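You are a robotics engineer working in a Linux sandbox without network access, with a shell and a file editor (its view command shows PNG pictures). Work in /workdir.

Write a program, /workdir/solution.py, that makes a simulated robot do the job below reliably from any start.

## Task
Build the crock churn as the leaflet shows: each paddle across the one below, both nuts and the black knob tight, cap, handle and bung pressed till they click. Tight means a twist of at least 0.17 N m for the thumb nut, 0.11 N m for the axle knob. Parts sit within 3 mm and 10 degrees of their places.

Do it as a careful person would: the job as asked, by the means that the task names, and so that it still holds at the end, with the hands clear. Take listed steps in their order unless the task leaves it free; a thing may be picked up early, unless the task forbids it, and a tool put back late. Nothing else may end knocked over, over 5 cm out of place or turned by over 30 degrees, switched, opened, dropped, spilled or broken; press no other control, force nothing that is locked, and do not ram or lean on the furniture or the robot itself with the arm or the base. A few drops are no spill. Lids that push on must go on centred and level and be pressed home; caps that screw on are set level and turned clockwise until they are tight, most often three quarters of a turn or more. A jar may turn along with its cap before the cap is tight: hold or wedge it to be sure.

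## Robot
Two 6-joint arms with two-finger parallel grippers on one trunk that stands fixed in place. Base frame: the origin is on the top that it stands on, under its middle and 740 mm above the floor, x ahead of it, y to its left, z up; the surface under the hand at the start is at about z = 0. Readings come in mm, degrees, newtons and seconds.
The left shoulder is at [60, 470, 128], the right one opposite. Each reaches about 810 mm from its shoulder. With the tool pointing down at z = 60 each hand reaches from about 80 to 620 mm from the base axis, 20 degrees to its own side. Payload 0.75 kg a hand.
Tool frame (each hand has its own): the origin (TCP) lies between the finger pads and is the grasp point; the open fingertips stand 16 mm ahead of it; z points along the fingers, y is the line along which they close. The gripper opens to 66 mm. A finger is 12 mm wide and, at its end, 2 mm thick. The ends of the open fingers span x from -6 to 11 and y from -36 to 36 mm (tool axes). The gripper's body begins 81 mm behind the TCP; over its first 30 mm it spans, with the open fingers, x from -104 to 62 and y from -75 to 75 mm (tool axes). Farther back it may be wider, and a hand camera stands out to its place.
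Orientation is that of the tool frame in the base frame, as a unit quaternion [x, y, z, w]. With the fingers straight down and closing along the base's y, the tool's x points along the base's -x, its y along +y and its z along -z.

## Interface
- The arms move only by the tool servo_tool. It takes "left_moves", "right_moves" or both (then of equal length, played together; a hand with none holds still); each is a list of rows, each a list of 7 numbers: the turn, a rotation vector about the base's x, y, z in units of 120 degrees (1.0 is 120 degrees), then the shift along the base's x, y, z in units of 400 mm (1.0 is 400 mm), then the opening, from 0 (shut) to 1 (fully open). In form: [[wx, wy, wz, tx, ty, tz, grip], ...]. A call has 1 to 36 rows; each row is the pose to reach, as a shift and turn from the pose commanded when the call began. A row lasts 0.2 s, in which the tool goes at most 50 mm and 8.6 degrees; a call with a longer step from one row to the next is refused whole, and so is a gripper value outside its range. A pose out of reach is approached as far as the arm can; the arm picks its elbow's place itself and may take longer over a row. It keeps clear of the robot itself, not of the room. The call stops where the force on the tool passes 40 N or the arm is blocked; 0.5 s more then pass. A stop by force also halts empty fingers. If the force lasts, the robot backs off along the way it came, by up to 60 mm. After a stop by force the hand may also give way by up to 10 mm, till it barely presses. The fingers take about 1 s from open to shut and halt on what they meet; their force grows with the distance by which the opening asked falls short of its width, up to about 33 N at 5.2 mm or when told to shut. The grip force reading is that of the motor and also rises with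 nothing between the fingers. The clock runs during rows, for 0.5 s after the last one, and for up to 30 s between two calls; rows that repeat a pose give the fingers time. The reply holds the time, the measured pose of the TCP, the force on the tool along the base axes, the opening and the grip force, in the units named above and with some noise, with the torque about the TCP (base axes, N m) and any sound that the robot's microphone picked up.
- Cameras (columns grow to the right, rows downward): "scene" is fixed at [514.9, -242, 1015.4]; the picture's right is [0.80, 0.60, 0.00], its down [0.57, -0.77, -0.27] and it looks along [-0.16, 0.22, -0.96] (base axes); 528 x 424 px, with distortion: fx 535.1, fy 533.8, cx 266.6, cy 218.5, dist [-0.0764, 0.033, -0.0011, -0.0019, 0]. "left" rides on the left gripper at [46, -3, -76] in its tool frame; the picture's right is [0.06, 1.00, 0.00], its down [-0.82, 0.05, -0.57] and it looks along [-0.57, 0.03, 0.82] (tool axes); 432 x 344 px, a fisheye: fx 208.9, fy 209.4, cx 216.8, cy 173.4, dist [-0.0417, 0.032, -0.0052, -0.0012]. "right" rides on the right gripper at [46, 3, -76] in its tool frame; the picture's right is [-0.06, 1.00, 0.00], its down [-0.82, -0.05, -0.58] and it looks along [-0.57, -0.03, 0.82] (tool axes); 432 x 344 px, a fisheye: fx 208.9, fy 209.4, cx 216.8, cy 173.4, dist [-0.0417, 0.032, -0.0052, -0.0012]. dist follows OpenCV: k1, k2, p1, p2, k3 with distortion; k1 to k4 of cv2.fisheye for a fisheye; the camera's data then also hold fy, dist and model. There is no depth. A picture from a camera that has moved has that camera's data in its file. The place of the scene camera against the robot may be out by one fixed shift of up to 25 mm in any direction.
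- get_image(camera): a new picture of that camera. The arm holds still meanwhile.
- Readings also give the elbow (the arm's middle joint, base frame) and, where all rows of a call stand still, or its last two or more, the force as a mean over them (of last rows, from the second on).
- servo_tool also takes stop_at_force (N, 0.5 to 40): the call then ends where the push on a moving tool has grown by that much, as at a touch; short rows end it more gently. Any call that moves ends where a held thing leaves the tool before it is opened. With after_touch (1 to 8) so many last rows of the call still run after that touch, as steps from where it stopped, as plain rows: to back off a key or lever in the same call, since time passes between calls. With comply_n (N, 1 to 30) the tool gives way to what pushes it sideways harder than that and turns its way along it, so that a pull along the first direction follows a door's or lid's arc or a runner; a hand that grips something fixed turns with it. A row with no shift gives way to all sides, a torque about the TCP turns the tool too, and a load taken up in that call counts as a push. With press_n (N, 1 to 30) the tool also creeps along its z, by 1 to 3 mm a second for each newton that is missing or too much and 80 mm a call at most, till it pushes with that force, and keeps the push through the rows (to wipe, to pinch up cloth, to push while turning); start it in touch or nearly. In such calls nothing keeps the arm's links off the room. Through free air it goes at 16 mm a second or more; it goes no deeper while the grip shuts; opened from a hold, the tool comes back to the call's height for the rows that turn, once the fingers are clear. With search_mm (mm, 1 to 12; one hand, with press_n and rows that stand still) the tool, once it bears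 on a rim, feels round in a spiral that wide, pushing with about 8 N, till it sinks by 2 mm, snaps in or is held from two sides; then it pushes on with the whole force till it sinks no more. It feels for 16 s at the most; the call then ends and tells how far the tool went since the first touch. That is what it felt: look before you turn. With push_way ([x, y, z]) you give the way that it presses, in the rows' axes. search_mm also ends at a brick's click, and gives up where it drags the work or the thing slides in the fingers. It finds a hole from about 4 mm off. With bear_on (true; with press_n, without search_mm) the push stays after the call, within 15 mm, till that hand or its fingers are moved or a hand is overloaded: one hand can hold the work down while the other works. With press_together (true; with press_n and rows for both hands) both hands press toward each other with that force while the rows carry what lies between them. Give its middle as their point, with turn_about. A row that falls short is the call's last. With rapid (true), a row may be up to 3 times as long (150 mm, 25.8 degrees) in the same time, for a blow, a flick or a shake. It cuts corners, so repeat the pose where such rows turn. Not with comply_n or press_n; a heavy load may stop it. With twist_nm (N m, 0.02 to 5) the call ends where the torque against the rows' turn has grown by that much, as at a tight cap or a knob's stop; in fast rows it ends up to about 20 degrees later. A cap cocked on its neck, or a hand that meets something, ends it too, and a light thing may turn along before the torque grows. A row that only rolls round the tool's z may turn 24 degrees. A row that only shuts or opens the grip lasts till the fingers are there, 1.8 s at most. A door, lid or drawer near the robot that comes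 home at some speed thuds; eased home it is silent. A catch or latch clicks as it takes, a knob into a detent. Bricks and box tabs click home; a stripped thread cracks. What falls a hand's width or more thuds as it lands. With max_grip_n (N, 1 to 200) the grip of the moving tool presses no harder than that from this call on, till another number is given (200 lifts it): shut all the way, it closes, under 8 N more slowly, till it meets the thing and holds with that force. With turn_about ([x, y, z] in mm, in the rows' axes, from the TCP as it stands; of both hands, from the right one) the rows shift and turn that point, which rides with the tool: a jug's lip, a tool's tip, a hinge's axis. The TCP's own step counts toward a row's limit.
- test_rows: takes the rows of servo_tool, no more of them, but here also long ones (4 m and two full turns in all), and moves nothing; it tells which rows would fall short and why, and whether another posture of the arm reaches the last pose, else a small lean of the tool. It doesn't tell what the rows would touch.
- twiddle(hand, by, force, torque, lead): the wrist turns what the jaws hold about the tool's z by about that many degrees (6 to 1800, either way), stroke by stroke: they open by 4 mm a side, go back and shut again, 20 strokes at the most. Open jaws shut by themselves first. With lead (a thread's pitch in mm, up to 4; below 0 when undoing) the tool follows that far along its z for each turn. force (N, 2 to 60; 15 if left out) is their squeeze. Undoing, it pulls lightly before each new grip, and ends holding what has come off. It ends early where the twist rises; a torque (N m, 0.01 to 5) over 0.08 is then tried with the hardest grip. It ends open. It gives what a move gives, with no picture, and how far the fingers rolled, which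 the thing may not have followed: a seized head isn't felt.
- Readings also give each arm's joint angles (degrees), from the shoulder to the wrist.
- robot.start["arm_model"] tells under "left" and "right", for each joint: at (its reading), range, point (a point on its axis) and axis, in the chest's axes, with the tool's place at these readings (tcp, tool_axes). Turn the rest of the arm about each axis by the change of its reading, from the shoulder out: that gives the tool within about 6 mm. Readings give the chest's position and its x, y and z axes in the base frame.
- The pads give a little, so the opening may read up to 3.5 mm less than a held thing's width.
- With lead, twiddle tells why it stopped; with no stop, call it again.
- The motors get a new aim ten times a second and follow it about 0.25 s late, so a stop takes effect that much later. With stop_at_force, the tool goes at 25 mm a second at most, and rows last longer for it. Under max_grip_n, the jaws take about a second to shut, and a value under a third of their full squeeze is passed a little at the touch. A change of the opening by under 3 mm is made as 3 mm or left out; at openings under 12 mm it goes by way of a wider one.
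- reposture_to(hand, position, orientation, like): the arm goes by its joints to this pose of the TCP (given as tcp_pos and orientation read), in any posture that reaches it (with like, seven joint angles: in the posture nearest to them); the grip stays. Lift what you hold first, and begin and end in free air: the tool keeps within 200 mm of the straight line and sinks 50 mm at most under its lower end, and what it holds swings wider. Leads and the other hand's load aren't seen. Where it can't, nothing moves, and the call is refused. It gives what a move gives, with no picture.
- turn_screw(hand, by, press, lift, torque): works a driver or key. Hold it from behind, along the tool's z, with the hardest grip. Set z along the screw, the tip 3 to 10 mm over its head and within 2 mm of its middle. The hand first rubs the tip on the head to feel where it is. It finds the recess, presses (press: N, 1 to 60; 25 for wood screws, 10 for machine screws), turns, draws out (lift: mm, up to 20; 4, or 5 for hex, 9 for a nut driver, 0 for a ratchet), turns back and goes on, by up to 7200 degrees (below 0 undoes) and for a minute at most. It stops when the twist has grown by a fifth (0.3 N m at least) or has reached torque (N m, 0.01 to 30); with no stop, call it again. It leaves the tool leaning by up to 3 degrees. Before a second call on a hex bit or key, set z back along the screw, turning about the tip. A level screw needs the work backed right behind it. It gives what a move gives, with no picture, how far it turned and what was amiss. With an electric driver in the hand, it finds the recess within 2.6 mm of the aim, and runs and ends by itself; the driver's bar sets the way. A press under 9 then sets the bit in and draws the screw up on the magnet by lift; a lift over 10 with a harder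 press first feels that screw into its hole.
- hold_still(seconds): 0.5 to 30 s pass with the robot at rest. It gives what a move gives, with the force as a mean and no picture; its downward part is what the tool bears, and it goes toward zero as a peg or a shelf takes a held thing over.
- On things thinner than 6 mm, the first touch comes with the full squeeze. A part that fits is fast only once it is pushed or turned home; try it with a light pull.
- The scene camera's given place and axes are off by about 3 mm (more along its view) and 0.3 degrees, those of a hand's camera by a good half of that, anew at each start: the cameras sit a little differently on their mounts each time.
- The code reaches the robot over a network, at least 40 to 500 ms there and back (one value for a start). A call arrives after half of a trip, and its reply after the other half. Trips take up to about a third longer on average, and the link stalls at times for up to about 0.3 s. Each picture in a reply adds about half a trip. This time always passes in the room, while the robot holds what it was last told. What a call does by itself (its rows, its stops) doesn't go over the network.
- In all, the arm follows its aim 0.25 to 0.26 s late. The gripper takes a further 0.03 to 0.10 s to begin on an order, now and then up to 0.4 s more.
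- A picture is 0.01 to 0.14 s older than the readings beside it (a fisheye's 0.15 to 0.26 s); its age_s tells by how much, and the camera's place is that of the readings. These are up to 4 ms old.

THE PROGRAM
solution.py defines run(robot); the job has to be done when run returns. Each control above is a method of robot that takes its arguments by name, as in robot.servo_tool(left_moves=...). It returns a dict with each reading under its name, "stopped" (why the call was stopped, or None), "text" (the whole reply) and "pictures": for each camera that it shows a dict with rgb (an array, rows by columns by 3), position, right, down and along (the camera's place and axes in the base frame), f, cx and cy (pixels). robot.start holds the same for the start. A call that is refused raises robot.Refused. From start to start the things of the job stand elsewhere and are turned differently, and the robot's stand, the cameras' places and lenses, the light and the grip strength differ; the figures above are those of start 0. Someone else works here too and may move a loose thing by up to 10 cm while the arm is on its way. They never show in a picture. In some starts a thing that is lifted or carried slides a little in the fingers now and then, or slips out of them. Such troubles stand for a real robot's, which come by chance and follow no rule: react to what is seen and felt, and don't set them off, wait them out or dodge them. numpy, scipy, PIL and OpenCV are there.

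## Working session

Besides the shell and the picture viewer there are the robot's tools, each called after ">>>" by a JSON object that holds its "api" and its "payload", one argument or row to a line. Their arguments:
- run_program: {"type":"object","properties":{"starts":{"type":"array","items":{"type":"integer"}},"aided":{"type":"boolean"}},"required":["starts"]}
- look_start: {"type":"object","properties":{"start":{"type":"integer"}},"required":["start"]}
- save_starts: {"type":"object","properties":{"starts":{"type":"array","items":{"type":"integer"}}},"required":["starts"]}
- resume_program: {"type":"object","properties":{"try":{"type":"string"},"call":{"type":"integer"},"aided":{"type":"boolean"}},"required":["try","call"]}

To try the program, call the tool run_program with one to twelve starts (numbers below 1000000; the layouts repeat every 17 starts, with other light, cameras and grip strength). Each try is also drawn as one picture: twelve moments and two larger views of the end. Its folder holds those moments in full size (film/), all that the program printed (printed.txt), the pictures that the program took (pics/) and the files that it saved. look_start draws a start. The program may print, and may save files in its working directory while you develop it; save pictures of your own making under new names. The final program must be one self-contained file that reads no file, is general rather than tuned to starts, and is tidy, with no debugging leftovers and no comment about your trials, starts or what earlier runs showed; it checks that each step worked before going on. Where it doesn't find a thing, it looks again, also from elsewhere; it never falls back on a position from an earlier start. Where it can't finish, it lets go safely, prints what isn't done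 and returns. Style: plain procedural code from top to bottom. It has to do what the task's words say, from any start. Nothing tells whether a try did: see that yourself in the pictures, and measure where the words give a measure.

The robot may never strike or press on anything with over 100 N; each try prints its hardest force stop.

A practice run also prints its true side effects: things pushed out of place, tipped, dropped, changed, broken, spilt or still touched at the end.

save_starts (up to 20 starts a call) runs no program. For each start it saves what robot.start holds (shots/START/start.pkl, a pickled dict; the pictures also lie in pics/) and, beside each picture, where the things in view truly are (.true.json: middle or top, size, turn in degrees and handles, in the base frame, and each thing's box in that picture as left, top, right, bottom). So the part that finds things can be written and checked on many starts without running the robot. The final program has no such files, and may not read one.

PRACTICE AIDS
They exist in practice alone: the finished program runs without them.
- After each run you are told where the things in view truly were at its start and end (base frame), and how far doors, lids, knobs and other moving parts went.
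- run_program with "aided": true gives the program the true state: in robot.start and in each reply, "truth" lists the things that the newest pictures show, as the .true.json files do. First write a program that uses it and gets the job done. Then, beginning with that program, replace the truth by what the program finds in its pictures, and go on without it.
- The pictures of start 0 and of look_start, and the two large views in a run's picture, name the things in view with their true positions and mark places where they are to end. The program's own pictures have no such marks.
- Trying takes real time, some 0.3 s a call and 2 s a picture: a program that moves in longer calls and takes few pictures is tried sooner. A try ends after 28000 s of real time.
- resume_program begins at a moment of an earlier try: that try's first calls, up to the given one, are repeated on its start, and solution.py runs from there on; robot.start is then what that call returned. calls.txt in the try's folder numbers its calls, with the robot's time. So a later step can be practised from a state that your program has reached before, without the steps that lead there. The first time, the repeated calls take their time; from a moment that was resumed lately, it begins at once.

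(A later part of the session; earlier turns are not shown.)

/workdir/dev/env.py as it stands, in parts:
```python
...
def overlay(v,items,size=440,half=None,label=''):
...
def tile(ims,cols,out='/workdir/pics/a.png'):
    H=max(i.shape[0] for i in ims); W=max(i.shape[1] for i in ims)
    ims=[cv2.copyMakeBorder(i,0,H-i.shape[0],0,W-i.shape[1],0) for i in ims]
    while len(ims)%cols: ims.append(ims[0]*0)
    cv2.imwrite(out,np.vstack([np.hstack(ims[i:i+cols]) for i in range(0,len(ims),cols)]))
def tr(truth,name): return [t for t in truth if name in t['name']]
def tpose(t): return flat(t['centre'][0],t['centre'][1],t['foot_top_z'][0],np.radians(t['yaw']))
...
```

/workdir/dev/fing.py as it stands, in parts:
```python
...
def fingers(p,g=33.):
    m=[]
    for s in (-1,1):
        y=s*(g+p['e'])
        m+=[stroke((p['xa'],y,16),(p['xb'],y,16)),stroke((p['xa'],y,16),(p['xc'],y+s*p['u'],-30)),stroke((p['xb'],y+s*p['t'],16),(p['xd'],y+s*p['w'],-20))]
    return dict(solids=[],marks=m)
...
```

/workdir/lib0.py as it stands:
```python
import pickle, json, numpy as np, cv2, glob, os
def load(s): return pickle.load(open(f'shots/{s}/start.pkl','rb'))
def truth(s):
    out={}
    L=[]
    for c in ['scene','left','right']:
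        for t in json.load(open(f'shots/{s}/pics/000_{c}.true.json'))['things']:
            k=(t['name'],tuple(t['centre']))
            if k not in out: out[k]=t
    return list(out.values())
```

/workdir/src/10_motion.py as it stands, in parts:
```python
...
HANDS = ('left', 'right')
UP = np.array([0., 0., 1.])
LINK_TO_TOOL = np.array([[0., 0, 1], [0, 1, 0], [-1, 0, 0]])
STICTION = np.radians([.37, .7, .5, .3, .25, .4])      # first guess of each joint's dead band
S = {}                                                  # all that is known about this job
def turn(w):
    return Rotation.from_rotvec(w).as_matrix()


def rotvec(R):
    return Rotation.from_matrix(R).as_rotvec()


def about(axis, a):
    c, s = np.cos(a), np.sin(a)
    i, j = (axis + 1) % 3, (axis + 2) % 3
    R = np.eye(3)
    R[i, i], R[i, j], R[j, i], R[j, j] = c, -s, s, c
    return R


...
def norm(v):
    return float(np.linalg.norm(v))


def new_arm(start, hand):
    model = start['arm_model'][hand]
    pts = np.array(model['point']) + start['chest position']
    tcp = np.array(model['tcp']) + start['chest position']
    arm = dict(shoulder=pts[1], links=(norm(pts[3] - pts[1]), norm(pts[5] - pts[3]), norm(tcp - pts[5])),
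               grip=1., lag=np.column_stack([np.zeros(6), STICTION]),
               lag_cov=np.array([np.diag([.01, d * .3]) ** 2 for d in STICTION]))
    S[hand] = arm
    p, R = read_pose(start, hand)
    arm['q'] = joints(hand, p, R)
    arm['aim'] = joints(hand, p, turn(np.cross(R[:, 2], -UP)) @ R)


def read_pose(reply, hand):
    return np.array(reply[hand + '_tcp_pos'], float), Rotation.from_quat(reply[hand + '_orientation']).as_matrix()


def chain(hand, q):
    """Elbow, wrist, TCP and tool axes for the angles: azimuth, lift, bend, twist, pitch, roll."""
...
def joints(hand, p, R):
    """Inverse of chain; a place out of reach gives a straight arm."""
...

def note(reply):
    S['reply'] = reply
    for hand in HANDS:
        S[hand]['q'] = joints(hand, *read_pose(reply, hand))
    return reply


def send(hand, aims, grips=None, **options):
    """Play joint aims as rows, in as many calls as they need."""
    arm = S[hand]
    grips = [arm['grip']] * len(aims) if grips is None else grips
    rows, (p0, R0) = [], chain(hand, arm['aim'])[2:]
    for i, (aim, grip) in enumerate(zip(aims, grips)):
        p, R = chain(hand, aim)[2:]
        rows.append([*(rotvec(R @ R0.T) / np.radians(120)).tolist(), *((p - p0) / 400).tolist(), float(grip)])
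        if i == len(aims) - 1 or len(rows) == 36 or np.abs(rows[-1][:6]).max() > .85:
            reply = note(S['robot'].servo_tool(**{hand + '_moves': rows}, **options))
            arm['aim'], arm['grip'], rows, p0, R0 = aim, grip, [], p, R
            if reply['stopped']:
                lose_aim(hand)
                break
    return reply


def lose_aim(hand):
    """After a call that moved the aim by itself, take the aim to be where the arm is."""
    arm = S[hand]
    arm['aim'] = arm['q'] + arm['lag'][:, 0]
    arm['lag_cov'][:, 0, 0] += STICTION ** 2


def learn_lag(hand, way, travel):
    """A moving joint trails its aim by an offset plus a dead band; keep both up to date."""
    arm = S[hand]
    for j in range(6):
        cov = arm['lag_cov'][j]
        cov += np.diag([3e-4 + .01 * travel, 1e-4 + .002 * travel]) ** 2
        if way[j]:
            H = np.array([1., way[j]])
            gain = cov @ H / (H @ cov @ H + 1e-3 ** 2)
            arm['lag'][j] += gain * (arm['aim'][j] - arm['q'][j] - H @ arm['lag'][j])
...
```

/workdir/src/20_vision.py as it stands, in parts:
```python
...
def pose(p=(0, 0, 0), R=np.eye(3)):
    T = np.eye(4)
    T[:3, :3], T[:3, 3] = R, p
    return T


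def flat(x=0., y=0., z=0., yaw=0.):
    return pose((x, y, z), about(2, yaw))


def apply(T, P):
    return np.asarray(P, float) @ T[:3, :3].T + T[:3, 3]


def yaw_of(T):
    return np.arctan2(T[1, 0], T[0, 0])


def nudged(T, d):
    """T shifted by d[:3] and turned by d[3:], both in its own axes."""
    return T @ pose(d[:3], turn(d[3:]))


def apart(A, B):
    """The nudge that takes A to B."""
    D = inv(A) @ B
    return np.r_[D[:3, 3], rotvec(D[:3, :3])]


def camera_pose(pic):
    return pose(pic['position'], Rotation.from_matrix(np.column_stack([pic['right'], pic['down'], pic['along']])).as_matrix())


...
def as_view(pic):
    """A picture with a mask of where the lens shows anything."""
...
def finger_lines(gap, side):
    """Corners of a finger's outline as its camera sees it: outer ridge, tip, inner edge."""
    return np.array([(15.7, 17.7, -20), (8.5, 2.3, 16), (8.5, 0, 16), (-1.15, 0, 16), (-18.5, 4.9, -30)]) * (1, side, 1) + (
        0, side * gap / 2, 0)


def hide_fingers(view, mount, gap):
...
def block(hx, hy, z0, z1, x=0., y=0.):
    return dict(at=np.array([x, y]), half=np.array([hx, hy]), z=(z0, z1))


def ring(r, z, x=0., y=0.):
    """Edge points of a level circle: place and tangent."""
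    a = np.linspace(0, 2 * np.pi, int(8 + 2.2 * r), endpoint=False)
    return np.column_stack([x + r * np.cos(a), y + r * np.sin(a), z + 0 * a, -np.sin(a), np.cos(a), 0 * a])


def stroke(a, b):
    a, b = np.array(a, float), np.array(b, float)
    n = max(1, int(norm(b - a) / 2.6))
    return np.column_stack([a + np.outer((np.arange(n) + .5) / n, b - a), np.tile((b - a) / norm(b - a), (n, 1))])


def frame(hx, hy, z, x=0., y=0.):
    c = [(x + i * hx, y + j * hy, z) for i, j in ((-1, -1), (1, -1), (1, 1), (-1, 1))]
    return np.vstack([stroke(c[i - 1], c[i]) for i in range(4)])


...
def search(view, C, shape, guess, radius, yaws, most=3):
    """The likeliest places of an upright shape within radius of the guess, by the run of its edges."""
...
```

>>> {"api": "run_program", "payload": {
  "starts": [1],
  "aided": true
}}

```text
start 1: the program ran to its end; ended at 130 s after 76 calls; force stops 0; side effects: none; picture: runs/008_start1/film.png
truly, at the start (base frame, mm): churn crock middle [322.0, -60.0, 62.0], turned 135.0 degrees; dasher shaft middle [184.0, 7.0, 64.0], turned 135.0 degrees; churn paddle middle [598.0, -216.0, 17.0], turned 135.0 degrees; churn paddle middle [509.0, -127.0, 17.0], turned 135.0 degrees; churn paddle middle [641.0, -172.0, 17.0], turned 135.0 degrees; churn paddle middle [553.0, -83.0, 17.0], turned 135.0 degrees; gear plate middle [470.0, -251.0, 42.0], turned 135.0 degrees; brass pinion middle [269.0, 92.0, 16.0], turned 135.0 degrees; crank wheel middle [110.0, 110.0, 21.0], turned 135.0 degrees; thumb nut middle [318.0, 141.0, 16.0], turned 135.0 degrees; thumb nut middle [274.0, 185.0, 16.0], turned 135.0 degrees; shaft cap middle [225.0, 136.0, 17.0], turned 135.0 degrees; axle knob middle [230.0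, 230.0, 16.0], turned 135.0 degrees; crank handle middle [187.0, 272.0, 35.0], turned 135.0 degrees; cork bung middle [159.0, 202.0, 21.0], turned 135.0 degrees; crock churn leaflet middle [162.0, -227.0, 133.0], turned 136.0 degrees
truly, at the end (base frame, mm): churn crock middle [322.0, -60.0, 62.0], turned 135.0 degrees; dasher shaft middle [184.0, 7.0, 64.0], turned 135.0 degrees; churn paddle middle [598.0, -216.0, 17.0], turned 135.0 degrees; churn paddle middle [509.0, -127.0, 17.0], turned 135.0 degrees; churn paddle middle [641.0, -172.0, 17.0], turned 135.0 degrees; churn paddle middle [553.0, -83.0, 17.0], turned 135.0 degrees; gear plate middle [470.0, -251.0, 42.0], turned 135.0 degrees; brass pinion middle [269.0, 92.0, 16.0], turned 135.0 degrees; crank wheel middle [110.0, 110.0, 21.0], turned 135.0 degrees; thumb nut middle [318.0, 141.0, 16.0], turned 135.0 degrees; thumb nut middle [274.0, 185.0, 16.0], turned 135.0 degrees; shaft cap middle [225.0, 136.0, 17.0], turned 135.0 degrees; axle knob middle [230.0, 230.0, 16.0], turned 135.0 degrees; crank handle middle [187.0, 272.0, 35.0], turned 135.0 degrees; cork bung middle [159.0, 202.0, 21.0], turned 135.0 degrees
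0.11  0.01] [543.2, -468.2, 135.0] [3.5, -0.3, -1.1]
j3 101.1 [-0.02  1.5  -0.44 -0.06 -0.12  0.  ] [543.2, -468.2, 135.1] [3.7, -0.2, -0.3]
j3 102.0 [-0.02  1.5  -0.44 -0.16 -0.01  0.01] [543.6, -468.2, 135.1] [9.3, -0.1, 0.4]
j3 103.0 [-0.02  1.5  -0.44 -0.26 -0.01  0.01] [543.6, -468.2, 135.1] [9.8, -0.2, 0.9]
j3 104.0 [ 0.06  1.62 -0.19 -0.13 -0.25  0.07] [543.8, -469.7, 135.3] [0.3, 0.9, -1.5]
j3 104.9 [ 0.06  1.44 -0.46 -0.23  0.07  0.07] [543.8, -469.7, 135.4] [2.2, -0.2, -1.1]
j3 105.9 [ 0.06  1.44 -0.45 -0.33  0.06  0.07] [543.8, -469.7, 135.5] [1.9, 0.8, -2.0]
j3 106.8 [ 0.07  1.43 -0.37 -0.43 -0.26  0.08] [543.0, -469.8, 136.0] [-7.3, 0.2, -3.9]
j4 107.8 [ 0.07  1.45 -0.31 -0.43 -0.21  0.08] [543.1, -469.8, 136.2] [-3.6, 0.7, -3.0]
j4 108.7 [ 0.04  1.38 -0.37  0.03 -0.    0.  ] [543.2, -471.1, 136.5] [5.2, -0.5, -0.4]
j4 109.7 [ 0.04  1.38 -0.37  0.03  0.1   0.  ] [543.2, -471.1, 136.5] [5.0, -0.5, -0.4]
j4 110.7 [ 0.04  1.37 -0.35  0.03  0.18  0.  ] [543.2, -471.1, 136.6] [10.2, -0.3, 1.2]
j4 111.6 [ 0.04  1.44 -0.25  0.03  0.12  0.  ] [543.1, -471.1, 136.6] [9.8, 0.2, 0.9]
j4 112.6 [ 0.02  1.39 -0.31  0.03 -0.1  -0.01] [541.7, -471.0, 136.7] [1.3, -0.1, -1.5]
j4 113.5 [ 0.02  1.39 -0.3   0.03 -0.02 -0.01] [541.7, -471.0, 136.8] [0.9, -0.1, -2.2]
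j4 114.5 [ 0.02  1.39 -0.28  0.03  0.06 -0.01] [541.7, -471.0, 136.9] [1.1, -0.9, -1.9]
j4 115.4 [ 0.02  1.39 -0.26  0.03 -0.05 -0.01] [541.7, -471.0, 137.0] [2.0, -0.5, -0.8]
j4 116.4 [ 0.02  1.38 -0.25  0.03 -0.17 -0.01] [541.7, -471.0, 137.1] [7.0, -1.1, 0.2]
j4 117.3 [ 0.01  1.38 -0.25  0.03 -0.27 -0.02] [541.7, -470.9, 137.1] [2.3, 0.2, -0.1]
j4 118.3 [ 0.01  1.38 -0.23  0.03 -0.39 -0.02] [541.7, -470.9, 137.2] [2.9, -0.3, -0.6]
j4 119.3 [-0.01  1.3  -0.43  0.14  0.08 -0.05] [542.9, -471.1, 136.8] [11.9, -1.0, 2.9]
j4 120.2 [-0.01  1.3  -0.43  0.14 -0.02 -0.05] [542.9, -471.1, 136.8] [5.7, 0.1, -0.8]
j4 121.2 [-0.01  1.3  -0.42  0.14 -0.13 -0.05] [542.9, -471.1, 136.9] [5.4, -0.4, -1.1]
j4 122.1 [-0.01  1.28 -0.44  0.14 -0.24 -0.05] [542.8, -471.1, 137.0] [1.9, -0.7, -0.9]
j4 123.1 [-0.01  1.34 -0.47  0.14  0.1  -0.05] [544.2, -471.1, 136.3] [11.3, 0.1, 1.7]
j4 124.0 [-0.01  1.31 -0.49  0.14 -0.01 -0.05] [544.1, -471.1, 136.4] [7.0, -0.4, 0.0]
sync right 125.0 None [ 0.02  1.21 -1.4   0.12  0.55  0.02] [] 1.1168205738067627
down 127.3 [-0.01  1.32  0.43  0.11 -0.25 -0.03] [546.2, -470.3, 141.0] [7.1, 0.6, 2.2]
up 129.5 [-0.01  1.34 -1.36  0.11  0.3  -0.02] [542.8, -470.3, 171.6] [-1.0, 0.1, -5.2]
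```

```bash
cd /workdir && head -52 runs/008_start1/printed.txt | cut -c1-130
```

```text
sync left 1.8 None [ 0.32  1.3   0.05 -0.11 -0.24  0.29] [] 1.9346041679382324
sync right 3.5 None [-0.26  1.11 -0.17 -0.01  0.02 -0.28] [] 1.923797607421875
hold 0.5 real 1.1 4.5 [-0.26  1.09 -0.23 -0.01  0.06 -0.28] [381.7, -468.5, 242.7] [8.2, 0.6, 3.8]
hold 2.0 real 2.4 7.1 [-0.25  1.03 -0.31 -0.01  0.08 -0.26] [381.4, -468.6, 242.6] [7.1, 1.7, 2.7]
hold 8.0 real 7.9 15.6 [-0.12  0.88 -0.46 -0.12  0.08 -0.15] [380.6, -468.9, 242.7] [5.3, 1.3, 0.8]
out 17.8 [-0.04  0.4  -1.28 -0.12  0.53 -0.06] [543.4, -469.3, 190.0] [-13.5, 0.3, -4.6]
down 19.9 [-0.04  0.79 -0.23 -0.12 -0.01 -0.04] [544.5, -469.3, 152.1] [5.3, 0.2, 3.0]
hold 0.5 real 0.9 21.0 [-0.04  0.77 -0.28 -0.12  0.02 -0.04] [544.4, -469.3, 152.0] [5.1, 0.6, 3.6]
hold 0.5 real 1.3 22.0 [-0.04  0.77 -0.32 -0.12  0.06 -0.04] [544.4, -469.3, 151.8] [0.4, -0.2, 1.7]
hold 1.0 real 1.5 23.6 [-0.04  0.84 -0.22 -0.12 -0.08 -0.04] [544.3, -469.3, 151.7] [0.6, 0.1, 1.5]
hold 2.0 real 2.4 26.1 [ 0.01  0.87 -0.2  -0.11 -0.07  0.01] [544.4, -469.7, 151.6] [0.5, 0.4, 1.5]
hold 4.0 real 4.3 30.6 [ 0.02  0.85 -0.31 -0.11  0.01  0.02] [544.3, -469.8, 151.2] [-0.8, 0.1, 1.3]
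hold 8.0 real 8.1 39.2 [ 0.    0.81 -0.48 -0.11  0.15 -0.01] [544.1, -469.6, 150.6] [0.4, 0.6, 0.7]
hold 16.0 real 14.8 55.8 [ 0.02  0.91 -0.44 -0.11  0.09  0.02] [544.1, -469.8, 150.0] [-0.3, 0.1, 0.3]
step 56.9 [ 0.01  0.93 -0.23 -0.11  0.02  0.01] [544.6, -469.7, 148.9] [6.1, 0.2, 1.8]
step 58.1 [ 0.    0.9  -0.02 -0.11 -0.11 -0.  ] [544.9, -469.6, 148.3] [5.1, -0.1, 3.3]
step 59.4 [ 0.04  0.84 -0.42 -0.11  0.12  0.03] [544.1, -469.9, 144.7] [5.9, 0.2, 3.7]
step 60.6 [-0.01  0.78 -0.27 -0.12  0.02 -0.01] [544.3, -469.5, 144.0] [4.7, 1.3, 1.6]
step 61.9 [ 0.    0.76 -0.03 -0.12 -0.13 -0.  ] [544.7, -469.6, 143.4] [3.9, 0.2, 2.1]
step 63.3 [ 0.    0.72 -0.06 -0.12 -0.14 -0.  ] [544.5, -469.6, 141.6] [1.0, 1.0, 2.1]
step 64.4 [ 0.01  0.68 -0.09 -0.11 -0.03  0.01] [544.7, -469.7, 139.8] [3.6, -0.4, 2.1]
step 65.6 [-0.    0.71 -0.06 -0.12 -0.15 -0.  ] [544.4, -469.6, 137.7] [3.7, 0.0, 3.6]
step 66.9 [ 0.02  0.63 -0.41 -0.11  0.13  0.02] [543.9, -469.8, 134.5] [0.1, 0.3, 1.9]
step 68.3 [-0.    0.65 -0.15 -0.12 -0.    0.  ] [544.5, -469.6, 133.7] [2.0, 0.3, 3.3]
slow 70.5 [ 0.02  0.6  -0.22 -0.12 -0.1   0.03] [543.8, -469.8, 128.8] [3.8, 0.2, 2.5]
slow 72.6 [ 0.02  0.49 -0.16 -0.12  0.08  0.03] [544.6, -469.8, 125.0] [0.3, -0.4, 3.6]
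slow 75.0 [ 0.02  0.55 -0.07 -0.12  0.05  0.03] [544.8, -469.8, 120.0] [1.0, 0.0, 3.3]
slow 77.1 [ 0.02  0.45 -0.41 -0.12  0.17  0.03] [543.7, -469.8, 114.1] [1.6, -0.4, 3.9]
fast 78.5 [ 0.04  0.26 -0.1  -0.12 -0.1   0.05] [544.1, -469.9, 107.3] [1.1, -0.4, 3.9]
fast 79.8 [ 0.04  0.31 -0.26 -0.12  0.11  0.05] [544.0, -469.9, 96.1] [1.3, 0.1, 3.1]
fast 81.0 [ 0.05  0.17 -0.51 -0.12  0.22  0.07] [543.2, -470.0, 86.0] [1.4, 0.7, 4.1]
up 82.3 [ 0.04  0.75 -1.12 -0.12  0.27  0.05] [540.2, -469.9, 88.0] [-9.0, 0.9, -3.2]
up 83.7 [ 0.06  1.22 -1.26 -0.12  0.31  0.07] [539.7, -470.1, 93.3] [-4.0, -0.6, -3.7]
up 85.0 [ 0.05  1.56 -0.91 -0.11  0.18  0.06] [541.1, -470.0, 102.2] [-2.5, 0.5, -4.4]
up 86.9 [ 0.05  1.85 -0.73 -0.11  0.06  0.05] [541.8, -470.0, 110.7] [-0.5, 0.3, -4.5]
up 88.2 [ 0.06  1.82 -1.06 -0.11  0.14  0.06] [541.1, -470.1, 119.2] [1.3, -0.7, -5.5]
up 89.6 [ 0.05  1.77 -1.24 -0.11  0.26  0.05] [541.3, -470.0, 128.7] [1.2, -0.4, -4.9]
j3 90.5 [ 0.05  1.7  -1.3  -0.01  0.36  0.05] [541.4, -470.0, 129.0] [1.7, -0.2, -4.4]
j3 91.5 [ 0.01  1.7  -1.19  0.09  0.26  0.01] [541.5, -469.7, 129.5] [2.1, 0.3, -3.5]
j3 92.5 [ 0.06  1.67 -0.65  0.07 -0.09  0.07] [542.5, -469.7, 132.6] [-3.6, 0.6, -4.2]
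j3 93.4 [ 0.06  1.68 -0.57  0.17 -0.16  0.07] [542.6, -469.7, 132.9] [-0.9, -0.9, -3.4]
j3 94.4 [ 0.06  1.61 -0.64  0.27 -0.04  0.07] [542.7, -469.7, 133.1] [-0.6, -0.7, -3.5]
j3 95.3 [ 0.01  1.58 -0.62  0.37 -0.1   0.02] [542.6, -469.3, 133.5] [2.3, 0.1, -3.1]
j3 96.3 [-0.    1.61 -0.45  0.13 -0.23  0.04] [542.8, -468.0, 134.1] [-4.0, -0.6, -3.8]
j3 97.3 [-0.    1.63 -0.39  0.23 -0.28  0.04] [542.9, -468.0, 134.3] [-2.0, 0.9, -2.9]
j3 98.2 [-0.    1.56 -0.46  0.13 -0.16  0.04] [543.0, -468.0, 134.5] [-2.3, -0.1, -3.3]
j3 99.2 [-0.01  1.55 -0.4   0.03 -0.23  0.03] [543.0, -467.9, 134.9] [4.0, 0.5, -0.9]
j3 100.1 [-0.02  1.5  -0.46  0.04 -0.11  0.01] [543.2, -468.2, 135.0] [3.5, -0.3, -1.1]
j3 101.1 [-0.02  1.5  -0.44 -0.06 -0.12  0.  ] [543.2, -468.2, 135.1] [3.7, -0.2, -0.3]
j3 102.0 [-0.02  1.5  -0.44 -0.16 -0.01  0.01] [543.6, -468.2, 135.1] [9.3, -0.1, 0.4]
j3 103.0 [-0.02  1.5  -0.44 -0.26 -0.01  0.01] [543.6, -468.2, 135.1] [9.8, -0.2, 0.9]
j3 104.0 [ 0.06  1.62 -0.19 -0.13 -0.25  0.07] [543.8, -469.7, 135.3] [0.3, 0.9, -1.5]
```

```bash
cd /workdir && python3 - <<'E'
s=open('src/10_motion.py').read()
a=s.index('def new_arm'); b=s.index('def read_pose')
s=s[:a]+'''def new_arm(start, hand):
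    model = start['arm_model'][hand]
    pts = np.array(model['point']) + start['chest position']
    tcp = np.array(model['tcp']) + start['chest position']
    S[hand] = dict(shoulder=pts[1], links=(norm(pts[3] - pts[1]), norm(pts[5] - pts[3]), norm(tcp - pts[5])),
                   grip=1., held=None, lag=np.column_stack([np.zeros(6), STICTION]),
                   lag_cov=np.array([np.diag([.015, d * .3]) ** 2 for d in STICTION]))
    S[hand]['q'] = S[hand]['aim'] = joints(hand, *read_pose(start, hand))


'''+s[b:]
a=s.index('def note(')
s=s[:a]+'''def note(reply):
    S['reply'] = reply
    for hand in HANDS:
        S[hand]['q'] = joints(hand, *read_pose(reply, hand))
        S[hand]['gap'] = reply[hand + '_finger_gap']
    return reply


def fell_short(reply):
    return bool(reply['stopped']) or any('out of reach' in key for key in reply)


def send(hand, aims, grips=None, **options):
    """Play joint aims as rows, in as many calls as they need."""
    arm = S[hand]
    grips = [arm['grip']] * len(aims) if grips is None else grips
    rows, (p0, R0) = [], chain(hand, arm['aim'])[2:]
    for i, (aim, grip) in enumerate(zip(aims, grips)):
        p, R = chain(hand, aim)[2:]
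        rows.append([*(rotvec(R @ R0.T) / np.radians(120)).tolist(), *((p - p0) / 400).tolist(), float(grip)])
        if i == len(aims) - 1 or len(rows) == 36 or np.abs(rows[-1][:6]).max() > .85:
            reply = note(S['robot'].servo_tool(**{hand + '_moves': rows}, **options))
            arm['aim'], arm['grip'], rows, p0, R0 = aim, grip, [], p, R
            if fell_short(reply):
                lose_aim(hand)
                break
    return reply


def lose_aim(hand):
    """After a call that moved the aim by itself, it is known only roughly until the next reposture."""
    S[hand]['aim'], S[hand]['lost'] = S[hand]['q'].copy(), True


def reposture(hand, q):
    """Go by the joints to q, in free air. From then on the commanded pose is known exactly."""
    arm = S[hand]
    aim = q + arm['lag'][:, 0]
    p, R = chain(hand, aim)[2:]
    reply = note(S['robot'].reposture_to(hand=hand, position=p.tolist(), orientation=Rotation.from_matrix(R).as_quat().tolist()))
    arm['aim'], arm['lost'] = aim, False
    if fell_short(reply):
        lose_aim(hand)
    return reply


def learn_lag(hand, lag, way, travel):
    """A moving joint trails its aim by an offset plus a dead band; keep both up to date."""
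    arm = S[hand]
    if np.abs(lag - arm['lag'][:, 0] - way * arm['lag'][:, 1]).max() > np.radians(2.2):
        return
    for j in range(6):
        cov = arm['lag_cov'][j]
        cov += np.diag([2e-4 + (.003, .04, .04, .003, .005, .003)[j] * travel, 1e-4 + .002 * travel]) ** 2
        if way[j]:
            H = np.array([1., way[j]])
            gain = cov @ H / (H @ cov @ H + 1.6e-3 ** 2)
            arm['lag'][j] += gain * (lag[j] - H @ arm['lag'][j])
            cov -= np.outer(gain, H @ cov)
    arm['lag'][:, 0] = np.clip(arm['lag'][:, 0], -.045, .045)
    arm['lag'][:, 1] = np.clip(arm['lag'][:, 1], .3 * STICTION, 2 * STICTION)


def follow(hand, path, learn=True, grip=None, **options):
    """Take the joints along a path, leading each by its dead band in the way it is to go, then ease the lead."""
    arm = S[hand]
    start = arm['q']
    lead, at, way, aims = arm['aim'] - start, start.copy(), np.zeros(6), []
    for q in path:
        moves = np.abs(q - at) > np.radians([.03, .03, .05, .1, .1, .15])
        way[moves] = np.sign(q - at)[moves]
        at[moves] = q[moves]
        lead[moves] = (arm['lag'][:, 0] + way * arm['lag'][:, 1])[moves]
        aims.append(at + lead)
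    aims = spaced(hand, aims)
    aims += aims[-1:] * 2 + [aims[-1] - .7 * way * arm['lag'][:, 1]]
    reply = send(hand, aims, None if grip is None else [grip] * len(aims), **options)
    if learn and not arm.get('lost'):
        learn_lag(hand, aims[-2] - arm['q'], way * (np.abs(arm['q'] - start) > .004), np.abs(path[-1] - start)[1:3].max())
    return reply


def spaced(hand, aims):
    """Put in more rows where a step would be too long."""
    out, last = [], S[hand]['aim']
    for aim in aims:
        (p0, R0), (p1, R1) = chain(hand, last)[2:], chain(hand, aim)[2:]
        n = int(max(norm(p1 - p0) / 46, np.degrees(norm(rotvec(R1 @ R0.T))) / 8.2)) + 1
        out += [last + (aim - last) * (i + 1) / n for i in range(n)]
        last = aim
    return out


def eased(n):
    parts = np.ones(n) if n < 3 else np.r_[.5, np.ones(n - 1), .5]
    return np.cumsum(parts) / parts.sum()


def line(hand, q0, q1, step):
    """Joint path that takes the TCP straight from q0 to q1, easing in and out."""
    (p0, R0), (p1, R1) = chain(hand, q0)[2:], chain(hand, q1)[2:]
    swing = max(abs(q1[5] - q0[5] - q1[0] + q0[0]), norm(rotvec(R1 @ R0.T)))
    n = int(max(norm(p1 - p0) / step, np.degrees(swing) / 7.5)) + 1
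    return [joints(hand, p0 + f * (p1 - p0), chain(hand, q0 + f * (q1 - q0))[3]) for f in eased(n)]


def arc(hand, q0, q1, step):
    """Joint path on which all joints turn evenly."""
    ends = [chain(hand, q0 + f * (q1 - q0))[2:] for f in np.linspace(0, 1, 7)]
    n = max(max(norm(b[0] - a[0]) / step, np.degrees(norm(rotvec(b[1] @ a[1].T))) / 7.5) for a, b in zip(ends, ends[1:]))
    return [q0 + f * (q1 - q0) for f in eased(int(6 * n) + 1)]
'''
s=s.replace("STICTION = np.radians([.37, .7, .5, .3, .25, .4])","STICTION = np.radians([.33, .7, .45, .25, .2, .35])")
open('src/10_motion.py','w').write(s)
E
cat > src/30_shapes.py <<'E'


# ---------------------------------------------------------------- the things, in mm, each standing on z = 0
# solids and marks give edges, unseen only hides them, bulk is what the hand must keep off; period is the turn after
# which the thing looks the same; width, floor and jaws tell how it is gripped: how wide it is there, how low the
# fingertips may go, and along which of its directions (degrees) the jaws may close.

ANY = range(0, 360, 15)
LUGS = [stroke((s * x0, y0, 84), (s * x1, y1, 84)) for s in (-1, 1)
        for x0, y0, x1, y1 in ((79.7, -9.8, 79.7, 9.8), (60, -9.8, 79.7, -9.8), (60, 9.8, 79.7, 9.8))]
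SHAPES = dict(
    crock=dict(solids=[rod(2.2, 84, 104, x) for x in (-70, 70)],
               marks=[ring(58.3, 84), ring(49.8, 84), ring(10.8, 22.5), ring(4, 22.5)] + LUGS,
               unseen=[rod(57.5, 0, 83.5, bore=50.5)] + [block(10, 9.3, 76, 83.5, x) for x in (-69, 69)],
               face=84, size=80, period=180),
    shaft=dict(solids=[rod(8.8, 15, 18), block(5, 5, 18, 98), rod(2.7, 98, 108)], bulk=[rod(9, 0, 108)],
               face=55, size=9, period=90, width=10, floor=76, jaws=(0, 90, 180, 270)),
    paddle=dict(solids=[rod(12, 0, 12.4)] + [block(16.2, 2.8, 0, 11.6, x) for x in (-27.3, 27.3)], marks=[frame(5.2, 5.2, 12.4)],
                face=12, size=44, period=180, width=24, floor=0, jaws=[a + b for a in (90, 270) for b in (-40, -20, 0, 20, 40)]),
    plate=dict(solids=[block(83, 59, 0, 9.7), rod(12.9, 9.7, 21.4, 0, -37.1, 9.25), rod(4.5, 9.7, 31, 0, 45.5), rod(2.1, 31, 40.8, 0, 45.5)],
               marks=[ring(7.65, 9.7), ring(3.55, 9.7, -70), ring(3.55, 9.7, 70)],
               face=10, size=100, period=360, width=26, floor=10, at=(0, -37.1), jaws=ANY),
    nut=dict(solids=[rod(12.1, 2.3, 11.8)], marks=[ring(3.3, 11.8)], face=12, size=12, period=0, width=24.5, floor=0, jaws=ANY),
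    pinion=dict(solids=[], marks=[ring(9.6, 11.6), frame(5.3, 5.3, 11.6)], bulk=[rod(15, 0, 12)],
                face=12, size=15, period=90, width=28, floor=0, jaws=(0, 36, 72, 108, 144, 180, 216, 252, 288, 324)),
    cap=dict(solids=[rod(8.6, 0, 10)], marks=[ring(7.7, 13.7)], unseen=[rod(7.5, 10, 13.5)],
             face=13, size=9, period=0, width=17.5, floor=0, jaws=ANY),
    wheel=dict(solids=[rod(10.8, 7.8, 21.8, bore=5.45), rod(2.7, 7.8, 20.4, 0, 23.7)], marks=[ring(29.25, 7.8)],
               bulk=[rod(35, 0, 8), rod(11, 8, 22), rod(3, 8, 21, 0, 23.7)],
               face=8, size=35, period=360, width=21.6, floor=8, jaws=(0, 15, 30, 150, 165, 180, 195, 210, 330, 345)),
    knob=dict(solids=[rod(11.9, .5, 11.9)], face=12, size=12, period=0, width=24, floor=0, jaws=ANY),
    handle=dict(solids=[rod(7.8, 0, 38)], marks=[ring(8.3, 48.5)], unseen=[rod(9, 41, 47)], bulk=[rod(9.5, 0, 50)],
                face=25, size=9.5, period=0, width=18, floor=24, jaws=ANY),
    bung=dict(solids=[rod(7.9, 0, 9.6), rod(11.9, 9.6, 19)], marks=[ring(10, 21)], unseen=[rod(9.8, 19, 20.8)],
              face=19, size=12, period=0, width=24, floor=10, jaws=ANY),
    leaflet=dict(solids=[], bulk=[block(212, 86 - 9 * i, 0, 27 * i + 49, 0, 9 * i - 1 - 9 * i * (i > 0) * .0) for i in range(9)],
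                 face=130, size=230, period=360),
    socket=dict(solids=[rod(14, 0, 14)]))
FINGERS = dict(solids=[], marks=[stroke(c[i], c[i + 1]) for c in (finger_lines(66, -1), finger_lines(66, 1)) for i in (0, 2, 3)])
E
cat > src/40_world.py <<'E'


# ---------------------------------------------------------------- where arms, cameras and things truly are
# One Kalman filter holds, for each arm, 6 joint offsets, 3 sags and 6 errors of its camera's mount; then 6 errors
# of the scene camera; then the crock's x, y and yaw, and the height of the board.

SLOT = dict(left=0, right=15, scene=30)
LOOSE = np.array([4, 4, .3, .003, .003, .12])          # how far a lying thing may be from where it was last seen
FIXED = np.array([.1, .1, .15, .002, .002, .002])
GOOD = .42                                             # share of its edges that a thing must show


def start_filter(start):
    arm = np.r_[np.radians([.6, .9, .7, 2.5, 2, 3, .9, .7, .7]), .5, .5, .7, np.radians([.2, .2, .2])]
    S['x'] = np.zeros(40)
    S['x'][39] = 10
    S['cov'] = np.diag(np.r_[arm, arm, 14, 14, 14, .006, .006, .006, 50, 50, .3, 1.5] ** 2)
    for hand in HANDS:
        pic = start['pictures'][hand]
        given = inv(pose(*read_pose(start, hand))) @ camera_pose(pic)
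        T, _, score = fit(as_view(pic), FINGERS, inv(given), np.array([1.5, 1.5, 2, .002, .002, .002]), reaches=(8, 6, 4, 3, 2, 1.5))
        S[hand].update(given=given, mount=inv(T) if score > .6 else given, last_look=S[hand]['q'])


def flex(hand, q, x=None):
    """True joint angles less the read ones."""
    x = (S['x'] if x is None else x)[SLOT[hand]:]
    a, b, c = np.cos([q[1], q[2] - q[1], q[2] - q[1] + q[4]])
    return x[:6] + np.array([0, -x[6] * (.6 * a + .35 * b + .08 * c), x[7] * (.8 * b + .2 * c), 0, x[8] * c, 0])


def tool(hand, q=None, x=None):
    q = S[hand]['q'] if q is None else q
    return pose(*chain(hand, q + flex(hand, q, x))[2:])


def reading_for(hand, T):
    """The joint readings at which the tool truly is at T."""
    q = joints(hand, T[:3, 3], T[:3, :3])
    return q - flex(hand, q - flex(hand, q))


def camera(view, x=None):
    x, name = S['x'] if x is None else x, view['name']
    if name == 'scene':
        return nudged(camera_pose(view), x[30:36])
    return tool(name, view['q'], x) @ nudged(S[name]['mount'], x[SLOT[name] + 9:SLOT[name] + 15])


def base(x=None):
    x = S['x'] if x is None else x
    return flat(x[36], x[37], x[39], x[38])


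def look(name, pic=None):
    view = as_view(pic or S['robot'].get_image(camera=name)['pictures'][name])
    view['name'] = name
    if name != 'scene':
        arm, i = S[name], SLOT[name] + np.arange(6)
        read = camera_pose(view) @ inv(arm['given'])
        view['q'] = joints(name, read[:3, 3], read[:3, :3])
        hide_fingers(view, arm['mount'], arm['gap'] + 1.5 * bool(arm['held']))
        S['cov'][i, i] += (.002 * min(np.abs(view['q'] - arm['last_look'])[:5].max(), .5) * np.array([.5, .5, .7, 1, 1, 1])) ** 2
        arm['last_look'] = view['q']
    return view


def where(thing, x=None):
    """A thing's pose: in a hand, on the churn, or lying on the board."""
    if thing['state'] == 'held':
        return tool(thing['hand'], x=x) @ thing['pose']
    if thing['state'] == 'built':
        return base(x) @ thing['pose']
    return flat(z=(S['x'] if x is None else x)[39]) @ thing['pose']


def hiders(view, but):
    C = inv(camera(view))
    return [(t['shape'], C @ where(t)) for t in S['things'] if t is not but and t['state'] in ('held', 'built')]


def measure(view, thing, spread, guess=None, learn=True, shape=None, **how):
    """Fit a thing where it is expected, within spread, and let the filter learn from it. Gives its pose and a score."""
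    x, P = S['x'], S['cov']
    T0 = inv(camera(view)) @ where(thing)
    J = np.column_stack([apart(T0, inv(camera(view, x + e)) @ where(thing, x + e)) / 1e-5 for e in np.eye(40) * 1e-5])
    cov = J @ P @ J.T + np.diag(np.square(spread))
    T, told, score = fit(view, shape or thing['shape'], T0 if guess is None else inv(camera(view)) @ guess, cov,
                         hiders(view, thing), prior=T0, **how)
    if learn and score > GOOD:
        gain = P @ J.T @ inv(cov)
        S['x'] = x + gain @ apart(T0, T)
        P = P - gain @ (cov - inv(told + inv(cov))) @ gain.T
        S['cov'] = (P + P.T) / 2
    return camera(view) @ T, score


def yaws_near(shape, yaw, span):
    """The turns worth trying for a shape, within span degrees of yaw."""
    span = min(span, shape['period'] / 2)
    return yaw + np.radians(np.linspace(-span, span, 2 * int(span / min(170 / shape['size'], 12)) + 1))


def see_landmark(view, radius=0):
    """Measure the crock, or the plate once it covers it."""
    mark = S['landmark']
    guesses = [None]
    if radius:
        W = where(mark)
        guesses = [T for _, T in search(view, camera(view), mark['shape'], W, radius, yaws_near(mark['shape'], yaw_of(W), 8), 2)]
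        guesses = sorted(guesses + [None], key=lambda T: -measure(view, mark, FIXED, T, learn=False)[1])
    return measure(view, mark, FIXED, guesses[0])[1]


def see_lying(view, thing, radius, span):
    """Find a lying thing again within radius and span (degrees) of where it was; true if it was found."""
    W, shape, was = where(thing), thing['shape'], thing['pose']
    tries = []
    for _, T in search(view, camera(view), shape, W, radius, yaws_near(shape, yaw_of(W), span)):
        thing['pose'] = flat(T[0, 3], T[1, 3], was[2, 3], yaw_of(T))
        tries.append((measure(view, thing, LOOSE, learn=False)[1], thing['pose']))
    score, thing['pose'] = max(tries + [(0, was)], key=lambda t: t[0])
    if score < GOOD:
        thing['pose'] = was
        return False
    T, score = measure(view, thing, LOOSE)
    thing['pose'] = flat(T[0, 3], T[1, 3], was[2, 3], yaw_of(T))
    thing['score'] = score
    return True


def see_held(view, thing, spread):
    """Measure how a thing sits in the fingers. spread is given along the tool's axes."""
    arm, G = S[thing['hand']], thing['pose']
    eye = inv(tool(thing['hand'], view['q'])) @ camera(view)
    pinch = G[:3, :3].T @ (PINCH - G[:3, 3])
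    A = np.kron(np.eye(2), G[:3, :3].T)
    A[:3, 3:] = np.cross(pinch, G[:3, :3]).T
    T, _, score = fit(view, thing['shape'], inv(eye) @ G, A @ np.diag(np.square(spread)) @ A.T, reaches=(6, 4, 3, 2, 1.5, 1.2))
    if score > GOOD:
        thing['pose'] = eye @ T
    return score
E
cat > src/50_plan.py <<'E'


# ---------------------------------------------------------------- planning and moving

PINCH = np.array([1., 0, 10])                          # where the pads meet a thing, in the tool's axes


def hand_points(gap):
    """Points on the outside of fingers, gripper and camera, in the tool's axes."""
    cuts = [(16, -2, 9, 2.5), (4, -6, 11, 8), (-8, -11, 13, 13), (-20, -15, 16, 18), (-34, -21, 27, 36), (-55, -29, 27, 42)]
    pts = [(x, s * (gap / 2 + y), z) for z, x0, x1, w in cuts for x in (x0, (x0 + x1) / 2, x1) for y in (1, w) for s in (-1, 1)]
    pts += [(x, y, -81) for x in np.linspace(-104, 62, 9) for y in np.linspace(-1, 1, 7) * (75 if abs(x) < 30 else 42)]
    return np.array(pts + [(x, y, z) for x, z in ((40, -66), (64, -72)) for y in (-22, 0, 22)])


def bulk(shape):
    return shape.get('bulk') or shape['solids'] + shape.get('unseen', [])


def distance(solids, P):
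    """How far each of the points P is from the solids."""
    out = []
    for s in solids:
        d = P[:, :2] - s['at']
        if 'r' in s:
            r = np.hypot(*d.T)
            side = np.maximum(r - s['r'], s['bore'] - r if s['bore'] else -99)
        else:
            e = np.abs(d) - s['half']
            side = np.hypot(*np.maximum(e, 0).T) + np.minimum(e.max(1), 0)
        over = P[:, 2] - s['z'][1]
        out.append(np.hypot(np.maximum(side, 0), np.maximum(over, 0)) + np.minimum(np.maximum(side, over), 0))
    return np.min(out, 0)


def obstacles(*but):
    return [(bulk(t['shape']), inv(where(t))) for t in S['things']
            if t['state'] in ('lying', 'built', 'fixed') and not any(t is b for b in but)]


def room(P, world):
    """The least distance from the points P to the obstacles."""
    return min(distance(solids, apply(U, P)).min() for solids, U in world)


def body_points(thing):
    pts = []
    for s in bulk(thing['shape']):
        edge = ring(s['r'], s['z'][0], *s['at']) if 'r' in s else frame(*s['half'], s['z'][0], *s['at'])
        pts.append(edge[::4, :3])
    return np.vstack(pts)


def arm_room(hand, q):
    """How far the links stay from the leaflet; below zero also where a joint would be near its end."""
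    ends = np.degrees([q[1] - .2, q[2] - .2, q[4] - .2, 2.18 - q[4], 1.9 - abs(q[3]), 2.95 - abs(q[5])]).min()
    if ends < 0:
        return ends
    elbow, wrist = chain(hand, q)[:2]
    shoulder, tilt = S[hand]['shoulder'], q[1] + .197
    knee = shoulder + 300 * np.array([np.cos(tilt) * np.cos(q[0]), np.cos(tilt) * np.sin(q[0]), np.sin(tilt)])
    P = np.vstack([np.linspace(shoulder, knee, 31)[10:], np.linspace(elbow - 12 * UP, wrist - 12 * UP, 12)])
    return distance(bulk(SHAPES['leaflet']), apply(inv(where(S['leaflet'])), P)).min() - 28


def can_reach(hand, T):
    q = joints(hand, T[:3, 3], T[:3, :3])
    return arm_room(hand, q) > 0


def raised(T, dz):
    return flat(z=dz) @ T


def grasp(shape, jaws, lean):
    """A thing's pose in the tool's axes, with the jaws closing along jaws and the fingers leaning about that line."""
    drop = (16 - PINCH[2]) * np.cos(lean) + (8.5 - PINCH[0]) * abs(np.sin(lean))
    R = about(2, jaws - np.pi / 2) @ about(1, np.pi - lean)
    return inv(pose(np.r_[shape.get('at', (0, 0)), shape['floor'] + 2 + drop] - R @ PINCH, R))


def go(hand, T, step=40, **how):
    return follow(hand, line(hand, S[hand]['q'], reading_for(hand, T), step), **how)


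def lifted_clear(hand, T, height, points):
    """T raised till all the points are over the height; leaned and drawn in as far as the arm needs for that."""
    toward = np.r_[(T[:3, 3] - S[hand]['shoulder'])[:2], 0]
    toward /= norm(toward)
    for lean in np.radians([0, 6, 12, 18, 24, 30]):
        U = pose(T[:3, 3], turn(lean * np.cross(toward, UP)) @ T[:3, :3])
        U = raised(U, max(0, height - apply(U, points)[:, 2].min()))
        if can_reach(hand, U):
            break
    return U


def travel(hand, T, grip=None):
    """Take the hand to T over everything that stands in between."""
    arm, world = S[hand], obstacles()
    points = hand_points(arm['gap'] if grip is None else max(arm['gap'], 66 * grip))
    if arm['held']:
        points = np.vstack([points, apply(arm['held']['pose'], body_points(arm['held']))])
    now = tool(hand)
    need = min(18, room(apply(now, points), world) - 2, room(apply(T, points), world) - 2)
    for height in range(0, 260, 20):
        q0, q1 = [reading_for(hand, lifted_clear(hand, U, height, points)) for U in (now, T)]
        across = arc(hand, q0, q1, 40)
        P = np.vstack([apply(tool(hand, q), points) for q in across])
        if room(P, world) > max(need, min(18, height / 6)) and P[:, 2].min() > min(S['x'][39] + 15, apply(T, points)[:, 2].min() - 1):
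            break
    end = reading_for(hand, T)
    path = across if np.abs(q0 - arm['q']).max() < .01 else line(hand, arm['q'], q0, 30) + across
    if np.abs(end - q1).max() > .01:
        path = path + line(hand, q1, end, 25)
    if arm.get('lost'):
        if np.abs(q0 - arm['q']).max() > .01:
            follow(hand, line(hand, arm['q'], q0, 30))
        reposture(hand, arm['q'])
        return travel(hand, T, grip)
    if fell_short(follow(hand, path, grip=grip)):
        raise Trouble('the %s arm was stopped on its way' % hand)


def settle(hand, T, point, within=.4, tries=5):
    """Bring a point of the tool over where it is with the tool at T. The last millimetres are left to the wrist."""
    arm, goal = S[hand], apply(T, point)
    for _ in range(tries):
        q = arm['q']
        miss = goal - apply(tool(hand), point)
        askew = np.degrees(norm(apart(tool(hand), T)[3:]))
        if norm(miss[:2]) < within and abs(miss[2]) < 1.5 and askew < 1.2:
            break
        if norm(miss[:2]) > 2.5 or abs(miss[2]) > 1.5 or askew > 1.2:
            go(hand, T, 10)
            continue
        J = np.column_stack([(apply(tool(hand, q + e), point) - apply(tool(hand), point))[:2] / 1e-4 for e in np.eye(6)[3:5] * 1e-4])
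        d = np.r_[0, 0, 0, np.linalg.solve(J.T @ J + 400 * np.eye(2), J.T @ miss[:2]), 0]
        d[np.abs(d) < within / 400] = 0
        back = q + d - np.sign(d) * np.maximum(np.abs(d), .009)
        follow(hand, [back, back, (back + q + d) / 2, q + d])
    return norm((goal - apply(tool(hand), point))[:2])


def set_jaws(hand, gap, **how):
    send(hand, [S[hand]['aim']], [min(gap / 66, 1.)], **how)


def park(hand):
    side = 1 if hand == 'left' else -1
    T = pose(S[hand]['shoulder'] * (1, 1, 0) + (310, 25 * side, 240), about(1, np.pi))
    if norm(tool(hand)[:3, 3] - T[:3, 3]) > 30:
        travel(hand, T)


class Trouble(Exception):
    pass
E
python3 - <<'E'
import json
for s in (0,1,2,14):
    for t in json.load(open(f'/workdir/shots/{s}/pics/000_scene.true.json'))['things']:
        if 'leaflet' in t['name']: print(t)
E
cat > dev/t.py <<'E'
exec(open('dev/env.py').read())
import lib0
ims=[]
for s in (0,1,2,14):
    st=lib0.load(s); v=as_view(st['pictures']['scene']); t=tr(lib0.truth(s),'leaflet')[0]; T=inv(camera_pose(v))@tpose(t)
    hy=t['size'][1]/2
    ims.append(overlay(v,[(dict(solids=[],marks=[stroke((-210,-hy,0),(210,-hy,0)),stroke((-210,hy,265),(210,hy,265)),stroke((-210,-hy,0),(-210,hy,265)),stroke((210,-hy,0),(210,hy,265))]),T)],480,half=170))
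tile(ims,4)
E
cp lib0.py dev/; python3 dev/t.py
```

```text
{'name': 'crock churn leaflet', 'centre': [169.0, 226.0, 133.0], 'size': [420.0, 193.0, 265.0], 'yaw': 45.0, 'tilt': 0, 'foot_top_z': [0.0, 265.0], 'box': [135, -4, 383, 145]}
{'name': 'crock churn leaflet', 'centre': [162.0, -227.0, 133.0], 'size': [420.0, 193.0, 265.0], 'yaw': 136.0, 'tilt': 0, 'foot_top_z': [0.0, 265.0], 'box': [160, 43, 334, 160]}
{'name': 'crock churn leaflet', 'centre': [172.0, -234.0, 133.0], 'size': [420.0, 193.0, 265.0], 'yaw': 135.0, 'tilt': 0, 'foot_top_z': [0.0, 265.0], 'box': [234, 12, 419, 172]}
{'name': 'crock churn leaflet', 'centre': [163.0, -219.0, 133.0], 'size': [420.0, 193.0, 265.0], 'yaw': 135.0, 'tilt': 0, 'foot_top_z': [0.0, 265.0], 'box': [15, -4, 250, 208]}
```

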